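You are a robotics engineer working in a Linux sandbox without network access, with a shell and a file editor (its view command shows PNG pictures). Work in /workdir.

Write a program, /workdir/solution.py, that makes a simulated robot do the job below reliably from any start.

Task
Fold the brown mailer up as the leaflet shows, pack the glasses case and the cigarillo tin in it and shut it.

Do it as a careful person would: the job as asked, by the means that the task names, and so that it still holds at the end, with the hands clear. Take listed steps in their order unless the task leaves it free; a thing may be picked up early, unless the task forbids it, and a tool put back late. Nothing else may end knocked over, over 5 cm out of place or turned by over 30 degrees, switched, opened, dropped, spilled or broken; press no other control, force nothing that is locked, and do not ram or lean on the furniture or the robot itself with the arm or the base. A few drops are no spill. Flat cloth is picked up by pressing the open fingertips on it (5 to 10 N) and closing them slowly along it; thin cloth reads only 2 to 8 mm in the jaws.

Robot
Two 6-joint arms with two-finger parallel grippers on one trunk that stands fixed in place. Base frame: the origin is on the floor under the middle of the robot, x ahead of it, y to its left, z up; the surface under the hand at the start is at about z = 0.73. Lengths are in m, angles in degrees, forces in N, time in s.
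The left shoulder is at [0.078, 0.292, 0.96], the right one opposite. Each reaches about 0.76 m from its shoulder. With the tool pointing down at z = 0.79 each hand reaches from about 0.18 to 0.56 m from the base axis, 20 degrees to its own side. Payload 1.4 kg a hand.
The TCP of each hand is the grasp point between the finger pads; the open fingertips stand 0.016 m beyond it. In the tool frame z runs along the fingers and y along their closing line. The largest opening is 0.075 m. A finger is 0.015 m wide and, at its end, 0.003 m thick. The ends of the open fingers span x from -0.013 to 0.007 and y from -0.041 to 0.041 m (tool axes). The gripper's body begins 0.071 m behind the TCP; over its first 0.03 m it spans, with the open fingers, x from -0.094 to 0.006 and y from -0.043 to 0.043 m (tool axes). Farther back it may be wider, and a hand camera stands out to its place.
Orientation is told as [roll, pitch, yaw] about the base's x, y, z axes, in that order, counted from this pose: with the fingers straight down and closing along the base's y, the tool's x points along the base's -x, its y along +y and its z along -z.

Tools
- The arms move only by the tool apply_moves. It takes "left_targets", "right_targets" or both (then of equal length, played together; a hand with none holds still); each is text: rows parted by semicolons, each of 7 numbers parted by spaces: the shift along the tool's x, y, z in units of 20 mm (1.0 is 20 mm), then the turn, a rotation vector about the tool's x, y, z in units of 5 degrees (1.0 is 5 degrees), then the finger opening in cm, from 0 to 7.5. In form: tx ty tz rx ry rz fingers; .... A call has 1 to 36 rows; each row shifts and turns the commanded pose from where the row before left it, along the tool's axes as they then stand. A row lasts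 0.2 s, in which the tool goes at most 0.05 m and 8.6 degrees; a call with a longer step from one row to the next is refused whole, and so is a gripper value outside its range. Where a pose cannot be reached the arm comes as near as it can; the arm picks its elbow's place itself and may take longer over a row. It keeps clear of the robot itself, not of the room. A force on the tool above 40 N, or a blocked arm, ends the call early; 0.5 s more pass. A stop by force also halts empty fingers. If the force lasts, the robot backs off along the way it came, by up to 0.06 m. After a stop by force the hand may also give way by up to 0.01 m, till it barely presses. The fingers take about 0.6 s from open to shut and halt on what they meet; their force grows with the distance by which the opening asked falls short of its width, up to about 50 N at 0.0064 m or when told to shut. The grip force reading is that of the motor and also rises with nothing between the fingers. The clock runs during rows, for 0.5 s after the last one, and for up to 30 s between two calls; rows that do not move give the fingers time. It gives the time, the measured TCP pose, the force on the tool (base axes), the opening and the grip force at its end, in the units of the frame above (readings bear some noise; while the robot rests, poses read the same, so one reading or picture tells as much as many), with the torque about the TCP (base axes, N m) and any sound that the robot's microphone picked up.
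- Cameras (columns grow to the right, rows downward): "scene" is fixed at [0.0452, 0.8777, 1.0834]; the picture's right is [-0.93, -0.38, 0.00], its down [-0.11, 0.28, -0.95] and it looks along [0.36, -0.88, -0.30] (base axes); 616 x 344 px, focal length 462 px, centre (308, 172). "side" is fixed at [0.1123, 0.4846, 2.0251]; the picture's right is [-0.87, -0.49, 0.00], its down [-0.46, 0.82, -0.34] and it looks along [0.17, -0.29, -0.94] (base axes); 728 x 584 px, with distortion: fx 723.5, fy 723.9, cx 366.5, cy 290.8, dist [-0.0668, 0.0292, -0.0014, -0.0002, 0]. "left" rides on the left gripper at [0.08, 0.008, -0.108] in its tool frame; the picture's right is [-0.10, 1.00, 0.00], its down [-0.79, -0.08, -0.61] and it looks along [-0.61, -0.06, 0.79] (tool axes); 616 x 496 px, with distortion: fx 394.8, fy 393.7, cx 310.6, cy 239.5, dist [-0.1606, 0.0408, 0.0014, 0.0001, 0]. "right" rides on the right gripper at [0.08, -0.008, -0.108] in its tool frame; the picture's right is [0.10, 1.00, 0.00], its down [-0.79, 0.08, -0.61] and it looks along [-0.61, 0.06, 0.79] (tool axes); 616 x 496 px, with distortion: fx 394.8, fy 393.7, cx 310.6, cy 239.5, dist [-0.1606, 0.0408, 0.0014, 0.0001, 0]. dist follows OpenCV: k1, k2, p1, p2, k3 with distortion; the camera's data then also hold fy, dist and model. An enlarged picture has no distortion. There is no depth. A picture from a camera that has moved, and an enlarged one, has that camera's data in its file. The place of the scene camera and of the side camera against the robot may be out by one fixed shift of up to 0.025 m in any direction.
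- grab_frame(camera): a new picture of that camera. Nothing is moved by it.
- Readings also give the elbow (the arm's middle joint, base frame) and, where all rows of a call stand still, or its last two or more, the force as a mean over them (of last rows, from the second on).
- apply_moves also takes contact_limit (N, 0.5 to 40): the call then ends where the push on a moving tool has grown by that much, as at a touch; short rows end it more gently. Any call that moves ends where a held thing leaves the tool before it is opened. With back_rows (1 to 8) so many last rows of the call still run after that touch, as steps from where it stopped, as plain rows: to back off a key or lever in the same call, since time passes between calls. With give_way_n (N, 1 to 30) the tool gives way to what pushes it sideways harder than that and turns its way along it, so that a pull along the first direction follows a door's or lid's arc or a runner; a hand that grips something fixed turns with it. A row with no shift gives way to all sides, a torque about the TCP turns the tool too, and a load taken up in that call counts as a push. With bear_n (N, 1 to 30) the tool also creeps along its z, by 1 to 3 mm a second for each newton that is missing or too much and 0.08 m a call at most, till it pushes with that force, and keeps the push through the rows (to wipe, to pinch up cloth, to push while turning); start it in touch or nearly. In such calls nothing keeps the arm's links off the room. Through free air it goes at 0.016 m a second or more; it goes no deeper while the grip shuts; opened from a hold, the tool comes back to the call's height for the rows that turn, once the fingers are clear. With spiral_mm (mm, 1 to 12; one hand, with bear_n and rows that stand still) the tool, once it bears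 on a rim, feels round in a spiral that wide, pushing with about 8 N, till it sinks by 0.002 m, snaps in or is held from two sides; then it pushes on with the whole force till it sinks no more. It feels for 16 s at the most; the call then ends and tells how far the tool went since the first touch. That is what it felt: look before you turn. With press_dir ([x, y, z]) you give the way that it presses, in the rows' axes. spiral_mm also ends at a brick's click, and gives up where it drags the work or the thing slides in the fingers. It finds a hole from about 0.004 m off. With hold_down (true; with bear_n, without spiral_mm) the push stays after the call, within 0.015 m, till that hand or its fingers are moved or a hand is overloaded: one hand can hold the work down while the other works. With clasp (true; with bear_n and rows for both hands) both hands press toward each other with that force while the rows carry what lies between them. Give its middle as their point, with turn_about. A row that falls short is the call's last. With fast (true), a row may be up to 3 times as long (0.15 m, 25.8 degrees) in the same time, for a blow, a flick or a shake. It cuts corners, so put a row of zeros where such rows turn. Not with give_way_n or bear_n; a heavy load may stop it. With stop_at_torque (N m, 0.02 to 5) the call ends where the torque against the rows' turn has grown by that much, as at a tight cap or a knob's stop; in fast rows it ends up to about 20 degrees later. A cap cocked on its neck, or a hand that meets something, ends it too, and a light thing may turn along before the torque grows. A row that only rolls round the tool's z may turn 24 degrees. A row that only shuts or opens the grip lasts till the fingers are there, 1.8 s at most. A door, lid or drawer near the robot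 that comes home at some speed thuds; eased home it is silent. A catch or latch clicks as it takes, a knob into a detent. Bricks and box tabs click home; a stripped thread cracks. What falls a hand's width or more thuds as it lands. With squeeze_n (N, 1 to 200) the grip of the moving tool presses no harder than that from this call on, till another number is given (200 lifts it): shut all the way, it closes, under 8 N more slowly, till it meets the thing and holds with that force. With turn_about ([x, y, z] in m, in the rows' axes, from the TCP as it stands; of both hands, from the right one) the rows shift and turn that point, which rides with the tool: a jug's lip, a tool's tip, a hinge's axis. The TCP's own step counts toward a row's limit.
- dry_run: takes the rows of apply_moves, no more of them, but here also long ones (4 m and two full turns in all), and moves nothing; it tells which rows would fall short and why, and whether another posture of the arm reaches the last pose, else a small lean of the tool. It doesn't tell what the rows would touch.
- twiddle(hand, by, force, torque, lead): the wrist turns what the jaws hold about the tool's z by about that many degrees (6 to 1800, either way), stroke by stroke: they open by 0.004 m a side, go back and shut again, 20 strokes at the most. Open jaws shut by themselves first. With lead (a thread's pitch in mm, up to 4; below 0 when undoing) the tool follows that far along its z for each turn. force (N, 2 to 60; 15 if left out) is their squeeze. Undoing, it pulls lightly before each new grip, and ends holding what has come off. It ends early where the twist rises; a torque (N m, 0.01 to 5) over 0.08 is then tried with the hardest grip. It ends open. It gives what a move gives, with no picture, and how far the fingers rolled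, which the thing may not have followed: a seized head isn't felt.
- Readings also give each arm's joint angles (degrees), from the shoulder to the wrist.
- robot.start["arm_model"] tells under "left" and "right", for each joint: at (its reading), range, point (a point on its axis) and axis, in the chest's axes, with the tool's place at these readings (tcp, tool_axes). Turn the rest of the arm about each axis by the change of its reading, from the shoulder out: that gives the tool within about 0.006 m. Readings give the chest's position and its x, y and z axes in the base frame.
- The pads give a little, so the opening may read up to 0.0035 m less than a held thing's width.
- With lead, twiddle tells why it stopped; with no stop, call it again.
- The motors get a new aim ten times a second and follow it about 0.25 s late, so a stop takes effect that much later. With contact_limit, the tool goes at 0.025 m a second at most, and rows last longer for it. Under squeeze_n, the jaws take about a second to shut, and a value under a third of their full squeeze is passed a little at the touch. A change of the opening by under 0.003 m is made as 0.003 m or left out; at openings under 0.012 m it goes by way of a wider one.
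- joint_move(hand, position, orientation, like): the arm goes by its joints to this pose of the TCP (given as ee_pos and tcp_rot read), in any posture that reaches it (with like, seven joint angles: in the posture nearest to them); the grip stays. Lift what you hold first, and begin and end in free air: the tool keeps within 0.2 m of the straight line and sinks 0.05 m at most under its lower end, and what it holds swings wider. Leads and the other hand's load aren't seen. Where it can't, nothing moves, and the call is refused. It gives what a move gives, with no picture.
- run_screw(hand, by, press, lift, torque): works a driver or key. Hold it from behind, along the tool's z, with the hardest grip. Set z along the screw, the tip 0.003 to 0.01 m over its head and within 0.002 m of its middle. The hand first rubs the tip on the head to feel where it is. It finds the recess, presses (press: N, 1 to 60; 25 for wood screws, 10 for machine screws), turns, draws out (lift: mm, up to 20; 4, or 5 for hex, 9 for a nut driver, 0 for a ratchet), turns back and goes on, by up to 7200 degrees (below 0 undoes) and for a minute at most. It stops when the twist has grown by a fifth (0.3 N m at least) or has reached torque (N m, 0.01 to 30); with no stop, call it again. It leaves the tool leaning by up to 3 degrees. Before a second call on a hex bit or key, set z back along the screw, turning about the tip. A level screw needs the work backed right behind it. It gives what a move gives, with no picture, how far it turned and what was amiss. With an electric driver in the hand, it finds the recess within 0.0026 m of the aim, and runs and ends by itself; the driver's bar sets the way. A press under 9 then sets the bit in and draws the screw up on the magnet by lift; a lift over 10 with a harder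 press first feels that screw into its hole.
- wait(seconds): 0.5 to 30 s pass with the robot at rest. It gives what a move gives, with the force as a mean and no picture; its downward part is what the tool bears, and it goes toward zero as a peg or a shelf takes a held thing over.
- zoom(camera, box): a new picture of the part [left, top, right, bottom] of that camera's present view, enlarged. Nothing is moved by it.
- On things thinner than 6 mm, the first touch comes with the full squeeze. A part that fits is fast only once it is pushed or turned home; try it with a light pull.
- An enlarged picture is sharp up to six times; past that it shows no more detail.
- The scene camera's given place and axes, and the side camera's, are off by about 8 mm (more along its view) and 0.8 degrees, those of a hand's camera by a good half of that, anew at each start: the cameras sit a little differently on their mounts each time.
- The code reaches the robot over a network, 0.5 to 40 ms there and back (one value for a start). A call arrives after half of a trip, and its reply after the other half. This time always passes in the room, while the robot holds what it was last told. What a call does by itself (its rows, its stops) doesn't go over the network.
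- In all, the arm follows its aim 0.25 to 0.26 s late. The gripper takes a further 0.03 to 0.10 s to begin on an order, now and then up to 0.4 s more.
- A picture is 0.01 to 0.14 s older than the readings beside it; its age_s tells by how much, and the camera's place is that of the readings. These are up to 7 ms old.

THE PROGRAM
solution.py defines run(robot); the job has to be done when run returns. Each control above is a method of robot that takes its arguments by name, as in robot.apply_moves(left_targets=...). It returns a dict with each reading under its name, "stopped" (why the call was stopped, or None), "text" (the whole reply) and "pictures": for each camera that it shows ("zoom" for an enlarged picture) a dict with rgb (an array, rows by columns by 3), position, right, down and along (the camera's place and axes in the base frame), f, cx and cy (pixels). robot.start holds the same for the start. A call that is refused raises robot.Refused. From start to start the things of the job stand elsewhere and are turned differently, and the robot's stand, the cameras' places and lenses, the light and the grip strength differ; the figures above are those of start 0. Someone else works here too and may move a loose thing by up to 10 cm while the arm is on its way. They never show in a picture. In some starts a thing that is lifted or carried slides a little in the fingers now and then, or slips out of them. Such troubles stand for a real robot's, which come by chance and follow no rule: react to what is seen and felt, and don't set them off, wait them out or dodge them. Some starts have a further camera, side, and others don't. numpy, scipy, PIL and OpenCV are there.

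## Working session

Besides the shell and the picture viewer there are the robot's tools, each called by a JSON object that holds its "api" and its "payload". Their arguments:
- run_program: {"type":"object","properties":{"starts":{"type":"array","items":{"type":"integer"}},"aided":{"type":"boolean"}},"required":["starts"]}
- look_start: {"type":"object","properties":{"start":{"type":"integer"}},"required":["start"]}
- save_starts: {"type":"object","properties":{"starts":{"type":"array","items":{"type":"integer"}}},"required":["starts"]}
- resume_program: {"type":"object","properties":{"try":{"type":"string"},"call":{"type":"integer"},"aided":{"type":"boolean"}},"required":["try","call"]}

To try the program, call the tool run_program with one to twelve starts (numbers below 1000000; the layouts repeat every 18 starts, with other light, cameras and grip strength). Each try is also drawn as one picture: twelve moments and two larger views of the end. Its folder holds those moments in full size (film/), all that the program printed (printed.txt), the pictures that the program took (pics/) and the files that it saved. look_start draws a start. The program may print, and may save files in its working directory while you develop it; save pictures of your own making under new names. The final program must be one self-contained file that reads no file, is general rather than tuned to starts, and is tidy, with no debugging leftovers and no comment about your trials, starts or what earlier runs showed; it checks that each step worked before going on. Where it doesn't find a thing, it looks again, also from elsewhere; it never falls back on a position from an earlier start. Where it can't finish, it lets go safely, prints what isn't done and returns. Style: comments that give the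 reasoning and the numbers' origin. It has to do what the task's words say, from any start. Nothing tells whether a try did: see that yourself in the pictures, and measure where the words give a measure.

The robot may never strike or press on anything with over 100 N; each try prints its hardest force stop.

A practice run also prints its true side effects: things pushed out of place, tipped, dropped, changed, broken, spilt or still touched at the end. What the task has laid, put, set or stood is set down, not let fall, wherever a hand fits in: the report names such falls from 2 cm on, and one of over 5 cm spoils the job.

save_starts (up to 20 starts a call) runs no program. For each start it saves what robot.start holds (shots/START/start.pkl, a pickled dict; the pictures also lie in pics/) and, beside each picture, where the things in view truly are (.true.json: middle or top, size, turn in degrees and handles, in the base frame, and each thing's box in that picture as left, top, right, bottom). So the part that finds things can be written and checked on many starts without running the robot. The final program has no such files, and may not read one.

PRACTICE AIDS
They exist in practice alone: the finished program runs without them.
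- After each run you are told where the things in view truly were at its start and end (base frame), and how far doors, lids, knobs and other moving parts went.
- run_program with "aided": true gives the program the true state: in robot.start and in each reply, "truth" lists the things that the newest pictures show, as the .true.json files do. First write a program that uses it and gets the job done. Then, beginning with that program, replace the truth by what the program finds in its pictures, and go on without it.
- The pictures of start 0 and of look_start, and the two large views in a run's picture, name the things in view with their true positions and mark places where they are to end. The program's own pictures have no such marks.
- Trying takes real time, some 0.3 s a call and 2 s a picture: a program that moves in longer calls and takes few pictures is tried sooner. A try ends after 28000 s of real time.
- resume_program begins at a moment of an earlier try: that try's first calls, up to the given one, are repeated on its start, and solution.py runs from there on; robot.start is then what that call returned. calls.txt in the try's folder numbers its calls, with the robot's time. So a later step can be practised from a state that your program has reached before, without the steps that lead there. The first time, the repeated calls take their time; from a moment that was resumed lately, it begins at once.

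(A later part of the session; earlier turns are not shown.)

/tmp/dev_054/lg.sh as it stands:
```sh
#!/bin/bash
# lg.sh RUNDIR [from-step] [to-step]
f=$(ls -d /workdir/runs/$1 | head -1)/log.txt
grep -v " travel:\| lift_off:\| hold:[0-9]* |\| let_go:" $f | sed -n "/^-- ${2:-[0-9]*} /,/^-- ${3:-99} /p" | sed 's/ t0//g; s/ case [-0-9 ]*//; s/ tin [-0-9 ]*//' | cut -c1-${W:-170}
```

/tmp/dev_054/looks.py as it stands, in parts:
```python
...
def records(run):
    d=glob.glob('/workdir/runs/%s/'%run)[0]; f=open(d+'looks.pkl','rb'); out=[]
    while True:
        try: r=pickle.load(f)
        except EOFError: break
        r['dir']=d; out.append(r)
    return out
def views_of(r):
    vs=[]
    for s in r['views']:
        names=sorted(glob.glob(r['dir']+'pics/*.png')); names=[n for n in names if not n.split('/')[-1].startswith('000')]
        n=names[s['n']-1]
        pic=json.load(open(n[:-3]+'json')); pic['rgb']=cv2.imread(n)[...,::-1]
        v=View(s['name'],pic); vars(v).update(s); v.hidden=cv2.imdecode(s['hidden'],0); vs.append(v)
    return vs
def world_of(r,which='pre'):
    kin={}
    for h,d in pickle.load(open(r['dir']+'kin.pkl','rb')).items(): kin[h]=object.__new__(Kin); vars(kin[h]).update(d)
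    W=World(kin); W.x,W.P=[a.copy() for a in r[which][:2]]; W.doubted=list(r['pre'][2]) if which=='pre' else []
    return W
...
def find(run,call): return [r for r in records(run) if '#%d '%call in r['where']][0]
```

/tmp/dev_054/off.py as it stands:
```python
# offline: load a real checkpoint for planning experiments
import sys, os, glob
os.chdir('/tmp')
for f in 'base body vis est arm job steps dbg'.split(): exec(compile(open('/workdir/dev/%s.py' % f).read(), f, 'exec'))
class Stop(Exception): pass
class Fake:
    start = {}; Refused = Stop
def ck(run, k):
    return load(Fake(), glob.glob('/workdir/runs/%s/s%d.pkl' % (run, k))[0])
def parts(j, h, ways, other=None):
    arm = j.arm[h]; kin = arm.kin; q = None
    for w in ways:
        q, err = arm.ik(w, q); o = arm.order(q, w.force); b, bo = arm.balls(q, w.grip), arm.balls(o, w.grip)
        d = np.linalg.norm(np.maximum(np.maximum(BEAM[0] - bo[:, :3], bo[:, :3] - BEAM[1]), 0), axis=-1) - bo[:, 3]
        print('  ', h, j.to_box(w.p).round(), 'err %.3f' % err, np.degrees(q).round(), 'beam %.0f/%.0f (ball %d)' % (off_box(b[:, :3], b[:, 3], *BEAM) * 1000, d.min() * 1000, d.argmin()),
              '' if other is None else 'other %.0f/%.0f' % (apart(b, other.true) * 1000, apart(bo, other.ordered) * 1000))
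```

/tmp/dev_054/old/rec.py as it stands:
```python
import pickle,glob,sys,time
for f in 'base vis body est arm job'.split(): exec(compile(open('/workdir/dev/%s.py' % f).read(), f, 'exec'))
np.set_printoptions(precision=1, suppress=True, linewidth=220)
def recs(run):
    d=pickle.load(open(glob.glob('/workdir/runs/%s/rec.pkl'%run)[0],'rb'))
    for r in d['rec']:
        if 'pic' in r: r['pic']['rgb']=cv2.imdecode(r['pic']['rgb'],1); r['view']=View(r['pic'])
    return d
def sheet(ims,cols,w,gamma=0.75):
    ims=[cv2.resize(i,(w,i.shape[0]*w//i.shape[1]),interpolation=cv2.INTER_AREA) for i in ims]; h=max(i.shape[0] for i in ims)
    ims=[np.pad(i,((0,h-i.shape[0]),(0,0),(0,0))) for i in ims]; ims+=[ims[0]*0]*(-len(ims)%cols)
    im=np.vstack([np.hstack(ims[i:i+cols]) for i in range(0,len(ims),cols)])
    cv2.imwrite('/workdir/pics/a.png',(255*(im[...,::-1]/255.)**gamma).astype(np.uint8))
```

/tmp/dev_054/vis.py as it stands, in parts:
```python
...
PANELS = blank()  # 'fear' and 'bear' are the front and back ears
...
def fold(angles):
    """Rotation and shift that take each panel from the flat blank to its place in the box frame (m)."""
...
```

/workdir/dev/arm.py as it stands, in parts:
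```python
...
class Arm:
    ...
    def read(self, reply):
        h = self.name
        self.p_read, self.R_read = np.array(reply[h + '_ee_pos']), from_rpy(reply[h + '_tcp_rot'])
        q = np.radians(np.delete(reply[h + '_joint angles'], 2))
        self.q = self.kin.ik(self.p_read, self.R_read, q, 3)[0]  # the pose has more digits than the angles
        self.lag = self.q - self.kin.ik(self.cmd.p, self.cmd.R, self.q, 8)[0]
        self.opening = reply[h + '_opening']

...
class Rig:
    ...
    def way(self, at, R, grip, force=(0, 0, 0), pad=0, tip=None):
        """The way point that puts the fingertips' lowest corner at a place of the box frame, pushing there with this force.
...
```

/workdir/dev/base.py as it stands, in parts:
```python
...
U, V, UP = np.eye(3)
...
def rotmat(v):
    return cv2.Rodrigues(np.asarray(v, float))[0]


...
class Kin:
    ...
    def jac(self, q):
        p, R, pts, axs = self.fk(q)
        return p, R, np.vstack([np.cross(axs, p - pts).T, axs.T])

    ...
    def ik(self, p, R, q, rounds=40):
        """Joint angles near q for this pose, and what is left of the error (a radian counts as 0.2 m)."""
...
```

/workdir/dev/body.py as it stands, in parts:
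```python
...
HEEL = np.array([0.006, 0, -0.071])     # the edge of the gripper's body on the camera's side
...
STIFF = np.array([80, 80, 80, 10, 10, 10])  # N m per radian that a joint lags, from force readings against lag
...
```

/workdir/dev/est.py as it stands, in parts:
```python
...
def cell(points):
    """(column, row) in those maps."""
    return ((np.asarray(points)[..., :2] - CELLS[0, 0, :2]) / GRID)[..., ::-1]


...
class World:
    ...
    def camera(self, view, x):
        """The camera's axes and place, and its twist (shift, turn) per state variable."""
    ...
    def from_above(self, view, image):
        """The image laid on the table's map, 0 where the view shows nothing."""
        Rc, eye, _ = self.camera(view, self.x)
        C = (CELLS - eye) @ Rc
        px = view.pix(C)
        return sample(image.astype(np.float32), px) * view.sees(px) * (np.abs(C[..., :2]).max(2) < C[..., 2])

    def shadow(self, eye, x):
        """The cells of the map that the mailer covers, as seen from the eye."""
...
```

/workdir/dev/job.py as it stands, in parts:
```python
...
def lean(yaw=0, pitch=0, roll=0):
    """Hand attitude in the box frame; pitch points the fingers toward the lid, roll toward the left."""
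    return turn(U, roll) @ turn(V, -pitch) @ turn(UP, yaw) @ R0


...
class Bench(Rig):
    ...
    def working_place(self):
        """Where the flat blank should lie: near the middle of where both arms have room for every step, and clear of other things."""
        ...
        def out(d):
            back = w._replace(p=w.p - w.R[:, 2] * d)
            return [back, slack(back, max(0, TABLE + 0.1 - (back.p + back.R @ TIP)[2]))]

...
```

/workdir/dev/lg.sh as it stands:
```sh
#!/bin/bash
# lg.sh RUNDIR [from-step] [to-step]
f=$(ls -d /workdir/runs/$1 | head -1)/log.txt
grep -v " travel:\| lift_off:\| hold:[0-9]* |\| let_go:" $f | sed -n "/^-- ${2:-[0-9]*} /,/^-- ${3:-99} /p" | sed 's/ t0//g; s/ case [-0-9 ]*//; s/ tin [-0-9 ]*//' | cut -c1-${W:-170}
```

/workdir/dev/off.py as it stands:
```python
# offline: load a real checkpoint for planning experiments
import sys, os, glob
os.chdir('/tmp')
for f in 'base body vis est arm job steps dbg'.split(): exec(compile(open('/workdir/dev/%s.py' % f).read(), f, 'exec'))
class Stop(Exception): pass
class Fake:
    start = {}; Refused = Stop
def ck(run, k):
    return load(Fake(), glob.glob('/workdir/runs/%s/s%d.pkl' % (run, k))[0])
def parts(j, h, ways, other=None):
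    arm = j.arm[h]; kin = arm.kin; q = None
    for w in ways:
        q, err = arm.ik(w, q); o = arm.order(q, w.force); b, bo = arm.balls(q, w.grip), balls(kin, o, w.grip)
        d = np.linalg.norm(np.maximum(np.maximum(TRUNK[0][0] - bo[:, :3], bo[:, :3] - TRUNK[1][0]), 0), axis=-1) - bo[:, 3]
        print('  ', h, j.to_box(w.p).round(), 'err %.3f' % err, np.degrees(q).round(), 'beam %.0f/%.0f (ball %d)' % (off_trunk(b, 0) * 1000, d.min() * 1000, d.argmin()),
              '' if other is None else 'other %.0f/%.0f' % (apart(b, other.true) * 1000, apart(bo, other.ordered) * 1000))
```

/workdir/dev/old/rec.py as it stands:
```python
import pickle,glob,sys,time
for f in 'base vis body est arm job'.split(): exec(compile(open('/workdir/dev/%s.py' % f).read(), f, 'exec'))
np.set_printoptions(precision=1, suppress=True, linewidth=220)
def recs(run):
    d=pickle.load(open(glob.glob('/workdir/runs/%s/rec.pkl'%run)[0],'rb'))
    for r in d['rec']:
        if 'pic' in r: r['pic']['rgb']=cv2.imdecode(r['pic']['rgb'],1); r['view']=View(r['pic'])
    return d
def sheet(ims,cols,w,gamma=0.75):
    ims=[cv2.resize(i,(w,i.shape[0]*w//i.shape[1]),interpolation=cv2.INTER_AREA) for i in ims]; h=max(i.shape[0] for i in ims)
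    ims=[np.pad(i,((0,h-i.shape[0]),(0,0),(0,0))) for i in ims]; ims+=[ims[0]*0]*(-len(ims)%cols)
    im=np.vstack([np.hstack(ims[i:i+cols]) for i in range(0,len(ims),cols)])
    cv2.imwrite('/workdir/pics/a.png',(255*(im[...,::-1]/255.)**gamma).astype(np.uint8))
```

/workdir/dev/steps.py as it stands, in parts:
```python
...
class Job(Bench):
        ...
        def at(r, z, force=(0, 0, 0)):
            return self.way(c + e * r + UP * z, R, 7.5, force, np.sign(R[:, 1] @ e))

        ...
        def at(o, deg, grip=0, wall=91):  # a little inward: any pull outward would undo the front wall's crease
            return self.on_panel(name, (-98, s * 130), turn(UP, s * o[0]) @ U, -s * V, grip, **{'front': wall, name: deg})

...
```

```bash
cd /workdir/runs/057_start5; grep -n "^ *32[1-3]\b\|^ *30[12]\b" calls.txt | cut -c1-520; cd /tmp; python3 - <<'E'
exec(open('/workdir/dev/off.py').read())
j=ck('057_start5',13); h='left'; s=1
j.world.x[j.world.at['box']]=[.385,.157,np.radians(9)]
def heel(z, grip, down=0): return j.way((-36, s * 94.8, z), lean(0, 47), grip, -down * UP, tip=HEEL)
ws=[heel(87,0),heel(73,0,3),heel(73,0,11),heel(81,1.6)]
parts(j,h,ws)
arm=j.arm[h]; q=arm.ik(ws[2])[0]; J=arm.kin.jac(q)[2]
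print(np.linalg.inv(J.T)[:3].round(1)); C=J@np.diag(1/STIFF)@J.T; print((C[:3,:3]*1000).round(2), (1/C[2,2]/1000))
E
```

```text
301:301 470.0 s apply_moves
302:302 471.3 s apply_moves
321:321 500.6 s apply_moves
322:322 502.1 s apply_moves
323:323 502.9 s apply_moves
   left [20. 95. 43.] err 0.000 [ 13.  22. 151. -37. 106.  16.] beam 72/73 (ball 42) 
   left [20. 95. 29.] err 0.000 [ 13.  26. 151. -42. 106.  16.] beam 73/64 (ball 42) 
   left [20. 95. 29.] err 0.000 [ 13.  26. 151. -42. 106.  16.] beam 73/40 (ball 42) 
   left [20. 95. 37.] err 0.000 [ 13.  24. 151. -39. 106.  16.] beam 72/73 (ball 42) 
[[-0.9  1.6 -4.   2.2 -0.6 -0.7]
 [-3.7 -0.2  1.1 -1.7 -2.6 -2.8]
 [-0.  -5.3  0.1  5.3  0.  -0. ]]
[[ 6.5 -1.1  4.6]
 [-1.1  4.7 -0.7]
 [ 4.6 -0.7  3.8]] 0.26290601920614776
```

```bash
cd /workdir
W=165 dev/lg.sh 057_start17 2 6 | grep "box [0-9]\|hold\|option" | cut -c1-120 | tail -6; W=165 dev/lg.sh 049_start16 3 4 | grep "raise_edge\|hold \|option" | head -9 | cut -c1-150; grep -o "topR=[0-9]*\|^-- [0-9]*" runs/054_start2/log.txt | tail -14 | tr '\n' ' '; cd /tmp; python3 - <<'E'
exec(open('/workdir/dev/off.py').read())
ims=[]
for s in (17,1,9):
    j=ck('057_start%d'%s,2); T=np.clip(j.table/0.05*255,0,255).astype(np.uint8); im=cv2.cvtColor(cv2.resize(T,None,fx=2,fy=2,interpolation=cv2.INTER_NEAREST),cv2.COLOR_GRAY2BGR)
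    print(s, j.working_place()*[1000,1000,57.3])
    for pose,col in ((j.world.pose.copy(),(0,160,0)),(j.working_place(),(0,0,255))):
        Rs,ts=fold({})
        for R,t,p in zip(Rs,ts,PANELS.values()):
            P=(p.outline@R[:,:2].T+t)@rotmat(UP*pose[2]).T+[*pose[:2],0]
            cv2.polylines(im,[((cell(P)+.5)*2).astype(np.int32)],True,col,1)
    a=(cell([0.1,-0.25,0])*2).astype(int); b=(cell([0.85,0.6,0])*2).astype(int)
    ims.append(im[a[1]:b[1],a[0]:b[0]][::-1,::-1])
cv2.imwrite('/workdir/pics/a.png',np.hstack(ims))
E
```

```text
 95.9 #61 drag:1315 |  box 417 200 1 | l [-33 128 22] e[-6 -3 -7] g2 F[3 1 0]
   hold left [34. 20.  4.] [-20.  -9.   3.]
105.3 #74 hold:1238 0.4s LOOK m0.92 box [-0.9 -0.7 -0.2]  
   option (88, 36, 25, 3)
   hold right [ 32. -15.   4.] [20. -9. -3.]
   option (30, 24, 7, 5)
108.0 #75 raise_edge:1283 |  | l [-103 24 13] e[-7 -1 -1] g75 F[0 1 1]
108.0 #78 raise_edge:1284 0.4s LOOK m0.82 box [-0.7  2.4  0.3]  
109.1 #79 raise_edge:1286 |  | l [-104 24 13] e[-8 -2 -2] g75 F[-1 0 1]
111.0 #81 raise_edge:1288 |  | l [-96 26 5] e[0 1 -2] g75 F[-1 -1 1]
112.2 #82 raise_edge:1289 |  | l [-90 26 6] e[0 1 -1] g75 F[-5 0 0]
115.6 #83 raise_edge:1290 | front=49 | l [-67 27 56] e[-2 1 -3] g75 F[-8 2 0] r [28 -16 1] e[-3 -1 -3] g0 F[5 -1 20]
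117.4 #84 raise_edge:1291 | front=21 | l [-104 24 47] e[-5 -1 -1] g75 F[1 -1 -2] r [30 -15 2] e[-2 0 -1] g0 F[-2 -3 19]
topR=53 -- 9 topR=98 topR=75 topR=81 topR=83 -- 10 topR=84 -- 11 -- 12 -- 13 -- 14 -- 15 -- 16 17 [420. 200.   1.]
1 [355. 250.   1.]
9 [380. 240.  -2.]
```

View /workdir/pics/a.png

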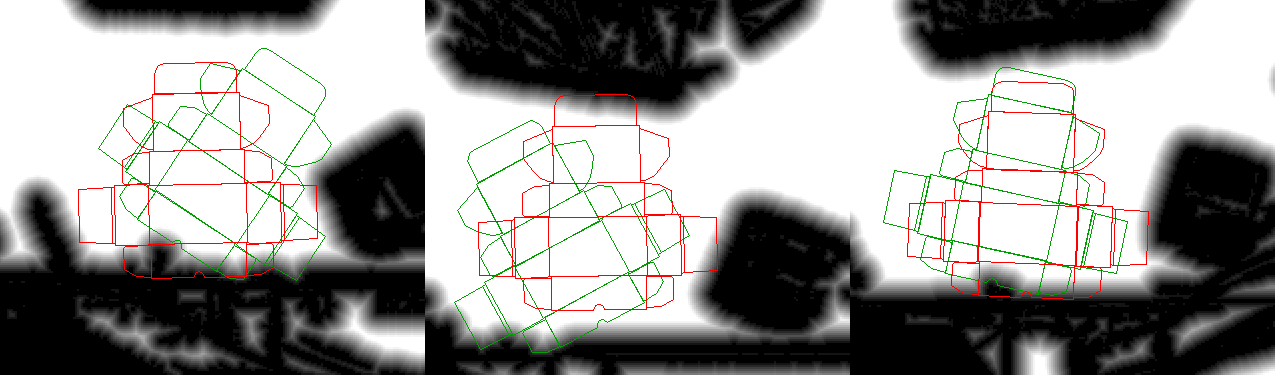

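```bash
cd /tmp; cat /workdir/dev/rec.py | cut -c1-200 | head -25; python3 - <<'E'
exec(open('/workdir/dev/looks.py').read())
r=find('057_start17',112); vs=views_of(r)
ims=[cv2.resize(v.rgb.astype(np.uint8)[...,::-1],(int(v.size[0]*420/v.size[1]),420)) for v in (vs[0],vs[2])]
cv2.imwrite('/workdir/pics/a.png',np.hstack(ims))
E
```

```text
import pickle,glob,sys,time
for f in 'base body vis est arm'.split(): exec(compile(open('/workdir/dev/%s.py' % f).read(), f, 'exec'))
np.set_printoptions(precision=1, suppress=True, linewidth=220)
def sheet(ims,cols,w,gamma=0.75):
    ims=[cv2.resize(i,(w,i.shape[0]*w//i.shape[1]),interpolation=cv2.INTER_AREA) for i in ims]; h=max(i.shape[0] for i in ims)
    ims=[np.pad(i,((0,h-i.shape[0]),(0,0),(0,0))) for i in ims]; ims+=[ims[0]*0]*(-len(ims)%cols)
    im=np.vstack([np.hstack(ims[i:i+cols]) for i in range(0,len(ims),cols)])
    cv2.imwrite('/workdir/pics/a.png',(255*(np.clip(im[...,::-1],0,255)/255.)**gamma).astype(np.uint8))
def overlay(W,v,x=None,text=''):
    im=v.rgb.copy(); im[v.hidden>0]=im[v.hidden>0]*0.7+[0,0,50]; im=np.clip(im,0,255).astype(np.uint8)
    e=W.edges(v,W.x if x is None else x)
    for p,k in zip(e.px,e.kind): cv2.circle(im,(int(p[0]*16),int(p[1]*16)),24,[(0,255,0),(255,0,255),(0,255,255)][k],-1,cv2.LINE_AA,4)
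    cv2.putText(im,text,(4,22),0,0.8,(255,255,0),2)
    return im
import copy
def pnp(W,v):
    """camera pose relative to the box from this picture alone -> fingertip place (mm, box frame) and tool rotation in box frame"""
    Rc,eye,_=W.camera(v,W.x); u=copy.copy(v); u.name='scene'; u.R,u.p=Rc,eye
    x=W.x.copy(); x[W.at['scene']]=0; P=np.eye(len(x))*1e-12; P[W.at['scene'],W.at['scene']]=0.03**2
    x,P=W.fit([u],x,x,P,(6,4,3,3)); R2,e2,_=W.camera(u,x); Rb,c=W.frame()
    Rt=R2@(rotmat(W.x[W.at[v.name+' cam'][3:]])@v.R).T
    return (e2+R2@v.R.T@(APEX*[1,0,1]-v.p-W.x[W.at[v.name+' cam'][:3]])-c)@Rb*1000, Rb.T@Rt
def tip(W,v,x):
    x=x.copy(); p,R=W.kin[v.name].fk(v.q+v.bend+W.basis(v.name,v.q)@x)[:2]; Rb,c=W.frame(x)
    return (p+x[W.at[v.name+' base']]+R@(APEX*[1,0,1])-c)@Rb*1000, Rb.T@R
```

View /workdir/pics/a.png

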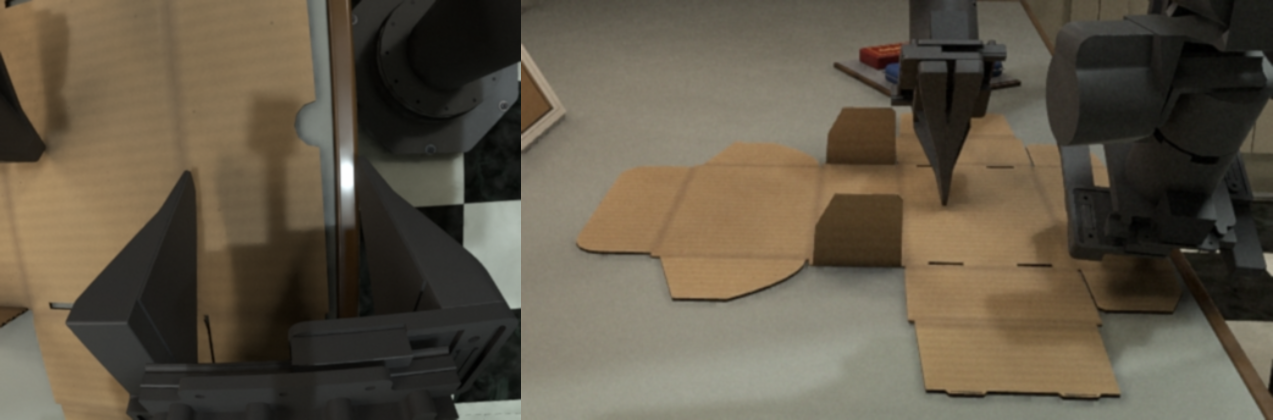

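```bash
cd /tmp
cat > /workdir/dev/tab.py <<'E'
exec(open('/workdir/dev/looks.py').read())
def calib(run):
    r=[r for r in records(run) if r['kind']=='calib'][-1]; return world_of(r,'post'), views_of(r)
def crop(T):
    a=cell([0.15,-0.25,0]).astype(int); b=cell([0.8,0.55,0]).astype(int); return T[a[1]:b[1],a[0]:b[0]][::-1,::-1]
E
python3 - <<'E'
exec(open('/workdir/dev/tab.py').read())
rows=[]
for run in ('057_start17','057_start1','057_start9','057_start11','054_start2','057_start0'):
    W,vs=calib(run); out=[]
    for kind in range(2):
        M=[]
        for v in vs:
            if kind==0: f=np.hypot(*np.gradient(cv2.GaussianBlur(v.light,(0,0),1.2)))/0.025
            else: f=np.abs(cv2.GaussianBlur(v.light,(0,0),0.8)-cv2.GaussianBlur(v.light,(0,0),2))/0.02
            card=cv2.dilate(W.shadow(W.camera(v,W.x)[1],W.x),np.ones((5,5)))
            m=cv2.dilate(W.from_above(v,cv2.dilate(f,np.ones((3,3))))*(1-card),np.ones((2,2))); m[W.from_above(v,v.hidden==0)<.5]=np.nan; M.append(m)
        out.append(crop(np.nan_to_num(np.nanmedian(M,0),nan=2)))
    rows.append(np.vstack(out))
im=np.hstack(rows); im=np.clip(im*100,0,255).astype(np.uint8)
cv2.imwrite('/workdir/pics/a.png',cv2.applyColorMap(cv2.resize(im,None,fx=1.25,fy=1.25),cv2.COLORMAP_TURBO))
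E
```

```text
<stdin>:12: RuntimeWarning: All-NaN slice encountered
```

View /workdir/pics/a.png

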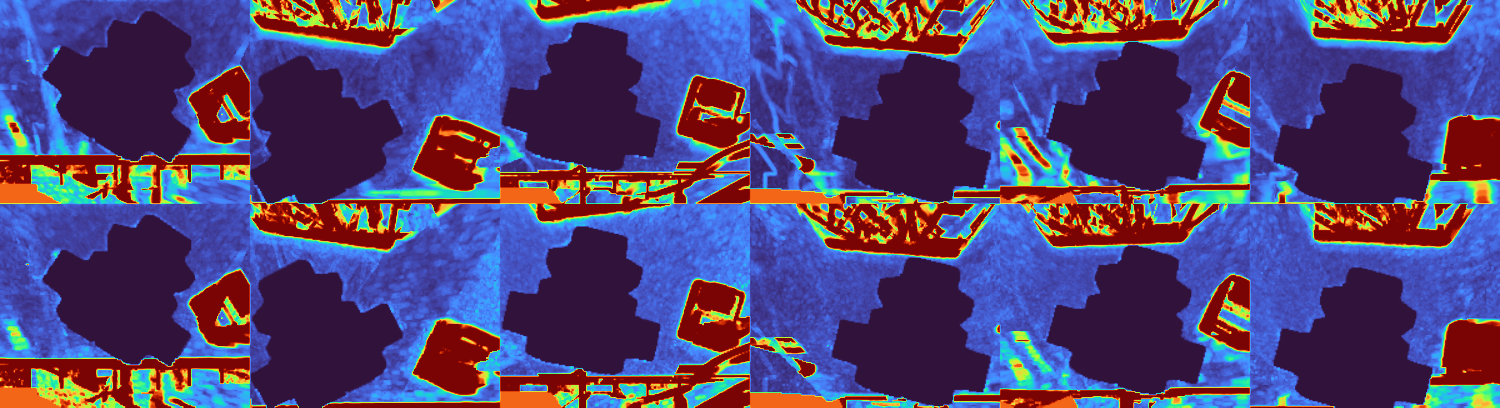

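```bash
cd /workdir; for r in 057_start{9,3,5,8,0,11}; do echo "$r $(W=200 dev/lg.sh $r 6 7 | grep "raise_edge:136[367]\|option" | head -4 | sed 's/.*| l//; s/ r \[.*//; s/g7.//' | tr '\n' ' ')"; done; for r in runs/057_start* runs/054_start*; do echo -n "${r#runs/} "; grep -A12 "right front ear" $r/log.txt | grep "option" | head -1 | sed 's/np.float64//; s/\.[0-9]*//' | tr '\n' ' '; done
```

```text
057_start9    option (26, 30, 7, 5)  [-92 23 9] e[5 2 2]  F[-1 -1 6]  [-90 22 10] e[0 1 1]  F[-7 -1 0]  [-68 21 59] e[-2 0 -2]  F[-8 1 1] 
057_start3    option (26, 30, 7, 5)  [-93 26 4] e[3 4 -3]  F[-1 -1 1]  [-92 25 1] e[-2 3 -4]  F[-7 2 3]  [-68 25 53] e[-2 3 -4]  F[-8 2 1] 
057_start5    option (26, 30, 7, 5)  [-94 23 5] e[2 2 -2]  F[-1 -1 2]  [-91 24 3] e[-1 3 -2]  F[-7 3 3]  [-71 24 51] e[-5 3 -6]  F[-8 1 1] 
057_start8    option (26, 30, 7, 5)  [-98 22 8] e[-2 1 1]  F[-1 1 6]  [-92 23 7] e[-2 1 -1]  F[-6 1 2]  [-72 23 56] e[-6 1 -4]  F[-9 1 1] 
057_start0    option (26, 24, 7, 5)  [-93 22 9] e[4 0 2]  F[0 1 6]  [-91 22 9] e[-1 0 0]  F[-6 0 0]  [-69 21 57] e[-3 0 -4]  F[-7 1 0] 
057_start11    option (26, 24, 7, 5)  [-99 22 8] e[-3 0 1]  F[0 2 7]  [-86 22 10] e[4 0 2]  F[-6 1 4]  [-72 20 56] e[-6 -1 -4]  F[-8 0 -1] 
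057_start0 057_start1 057_start11    option (15, (55)) 057_start17 057_start3    option (15, (40)) 057_start5    option (15, (37)) 057_start8    option (15, (49)) 057_start9    option (30, (62)) 054_start0    option (15, (39)) 054_start11 054_start13    option (15, (49)) 054_start2    option (15, (49)) 054_start3    option (15, (37)) 054_start5    option (15, (44)) 054_start8    option (15, (46)) 054_start9    option (15, (49)) 
```

```bash
cd /workdir; wc -l dev/*.py; cat dev/all.sh; cat /tmp/sub.py
```

```text
   322 dev/arm.py
    98 dev/base.py
    71 dev/body.py
   137 dev/dbg.py
   371 dev/est.py
    34 dev/feas.py
   278 dev/job.py
    85 dev/loc.py
    29 dev/looks.py
    16 dev/off.py
    25 dev/rec.py
    17 dev/sheet.py
   198 dev/sim.py
   586 dev/steps.py
    10 dev/t2.py
    25 dev/t7.py
     5 dev/tab.py
   184 dev/vis.py
  2491 total
#!/bin/bash
# all.sh [extra python line] : debug build ; all.sh final : final build
cd /workdir/dev
if [ "$1" = final ]; then ./mk.sh base.py body.py vis.py est.py arm.py job.py steps.py; else echo "$1" > /tmp/extra.py; ./mk.sh base.py body.py vis.py est.py arm.py job.py steps.py dbg.py /tmp/extra.py; fi

def sub(f, a, b, n=1):
    s = open(f).read()
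    assert s.count(a) >= 1, (f, a)
    assert n == 0 or s.count(a) == n, (f, a, s.count(a))
    open(f, 'w').write(s.replace(a, b))
```

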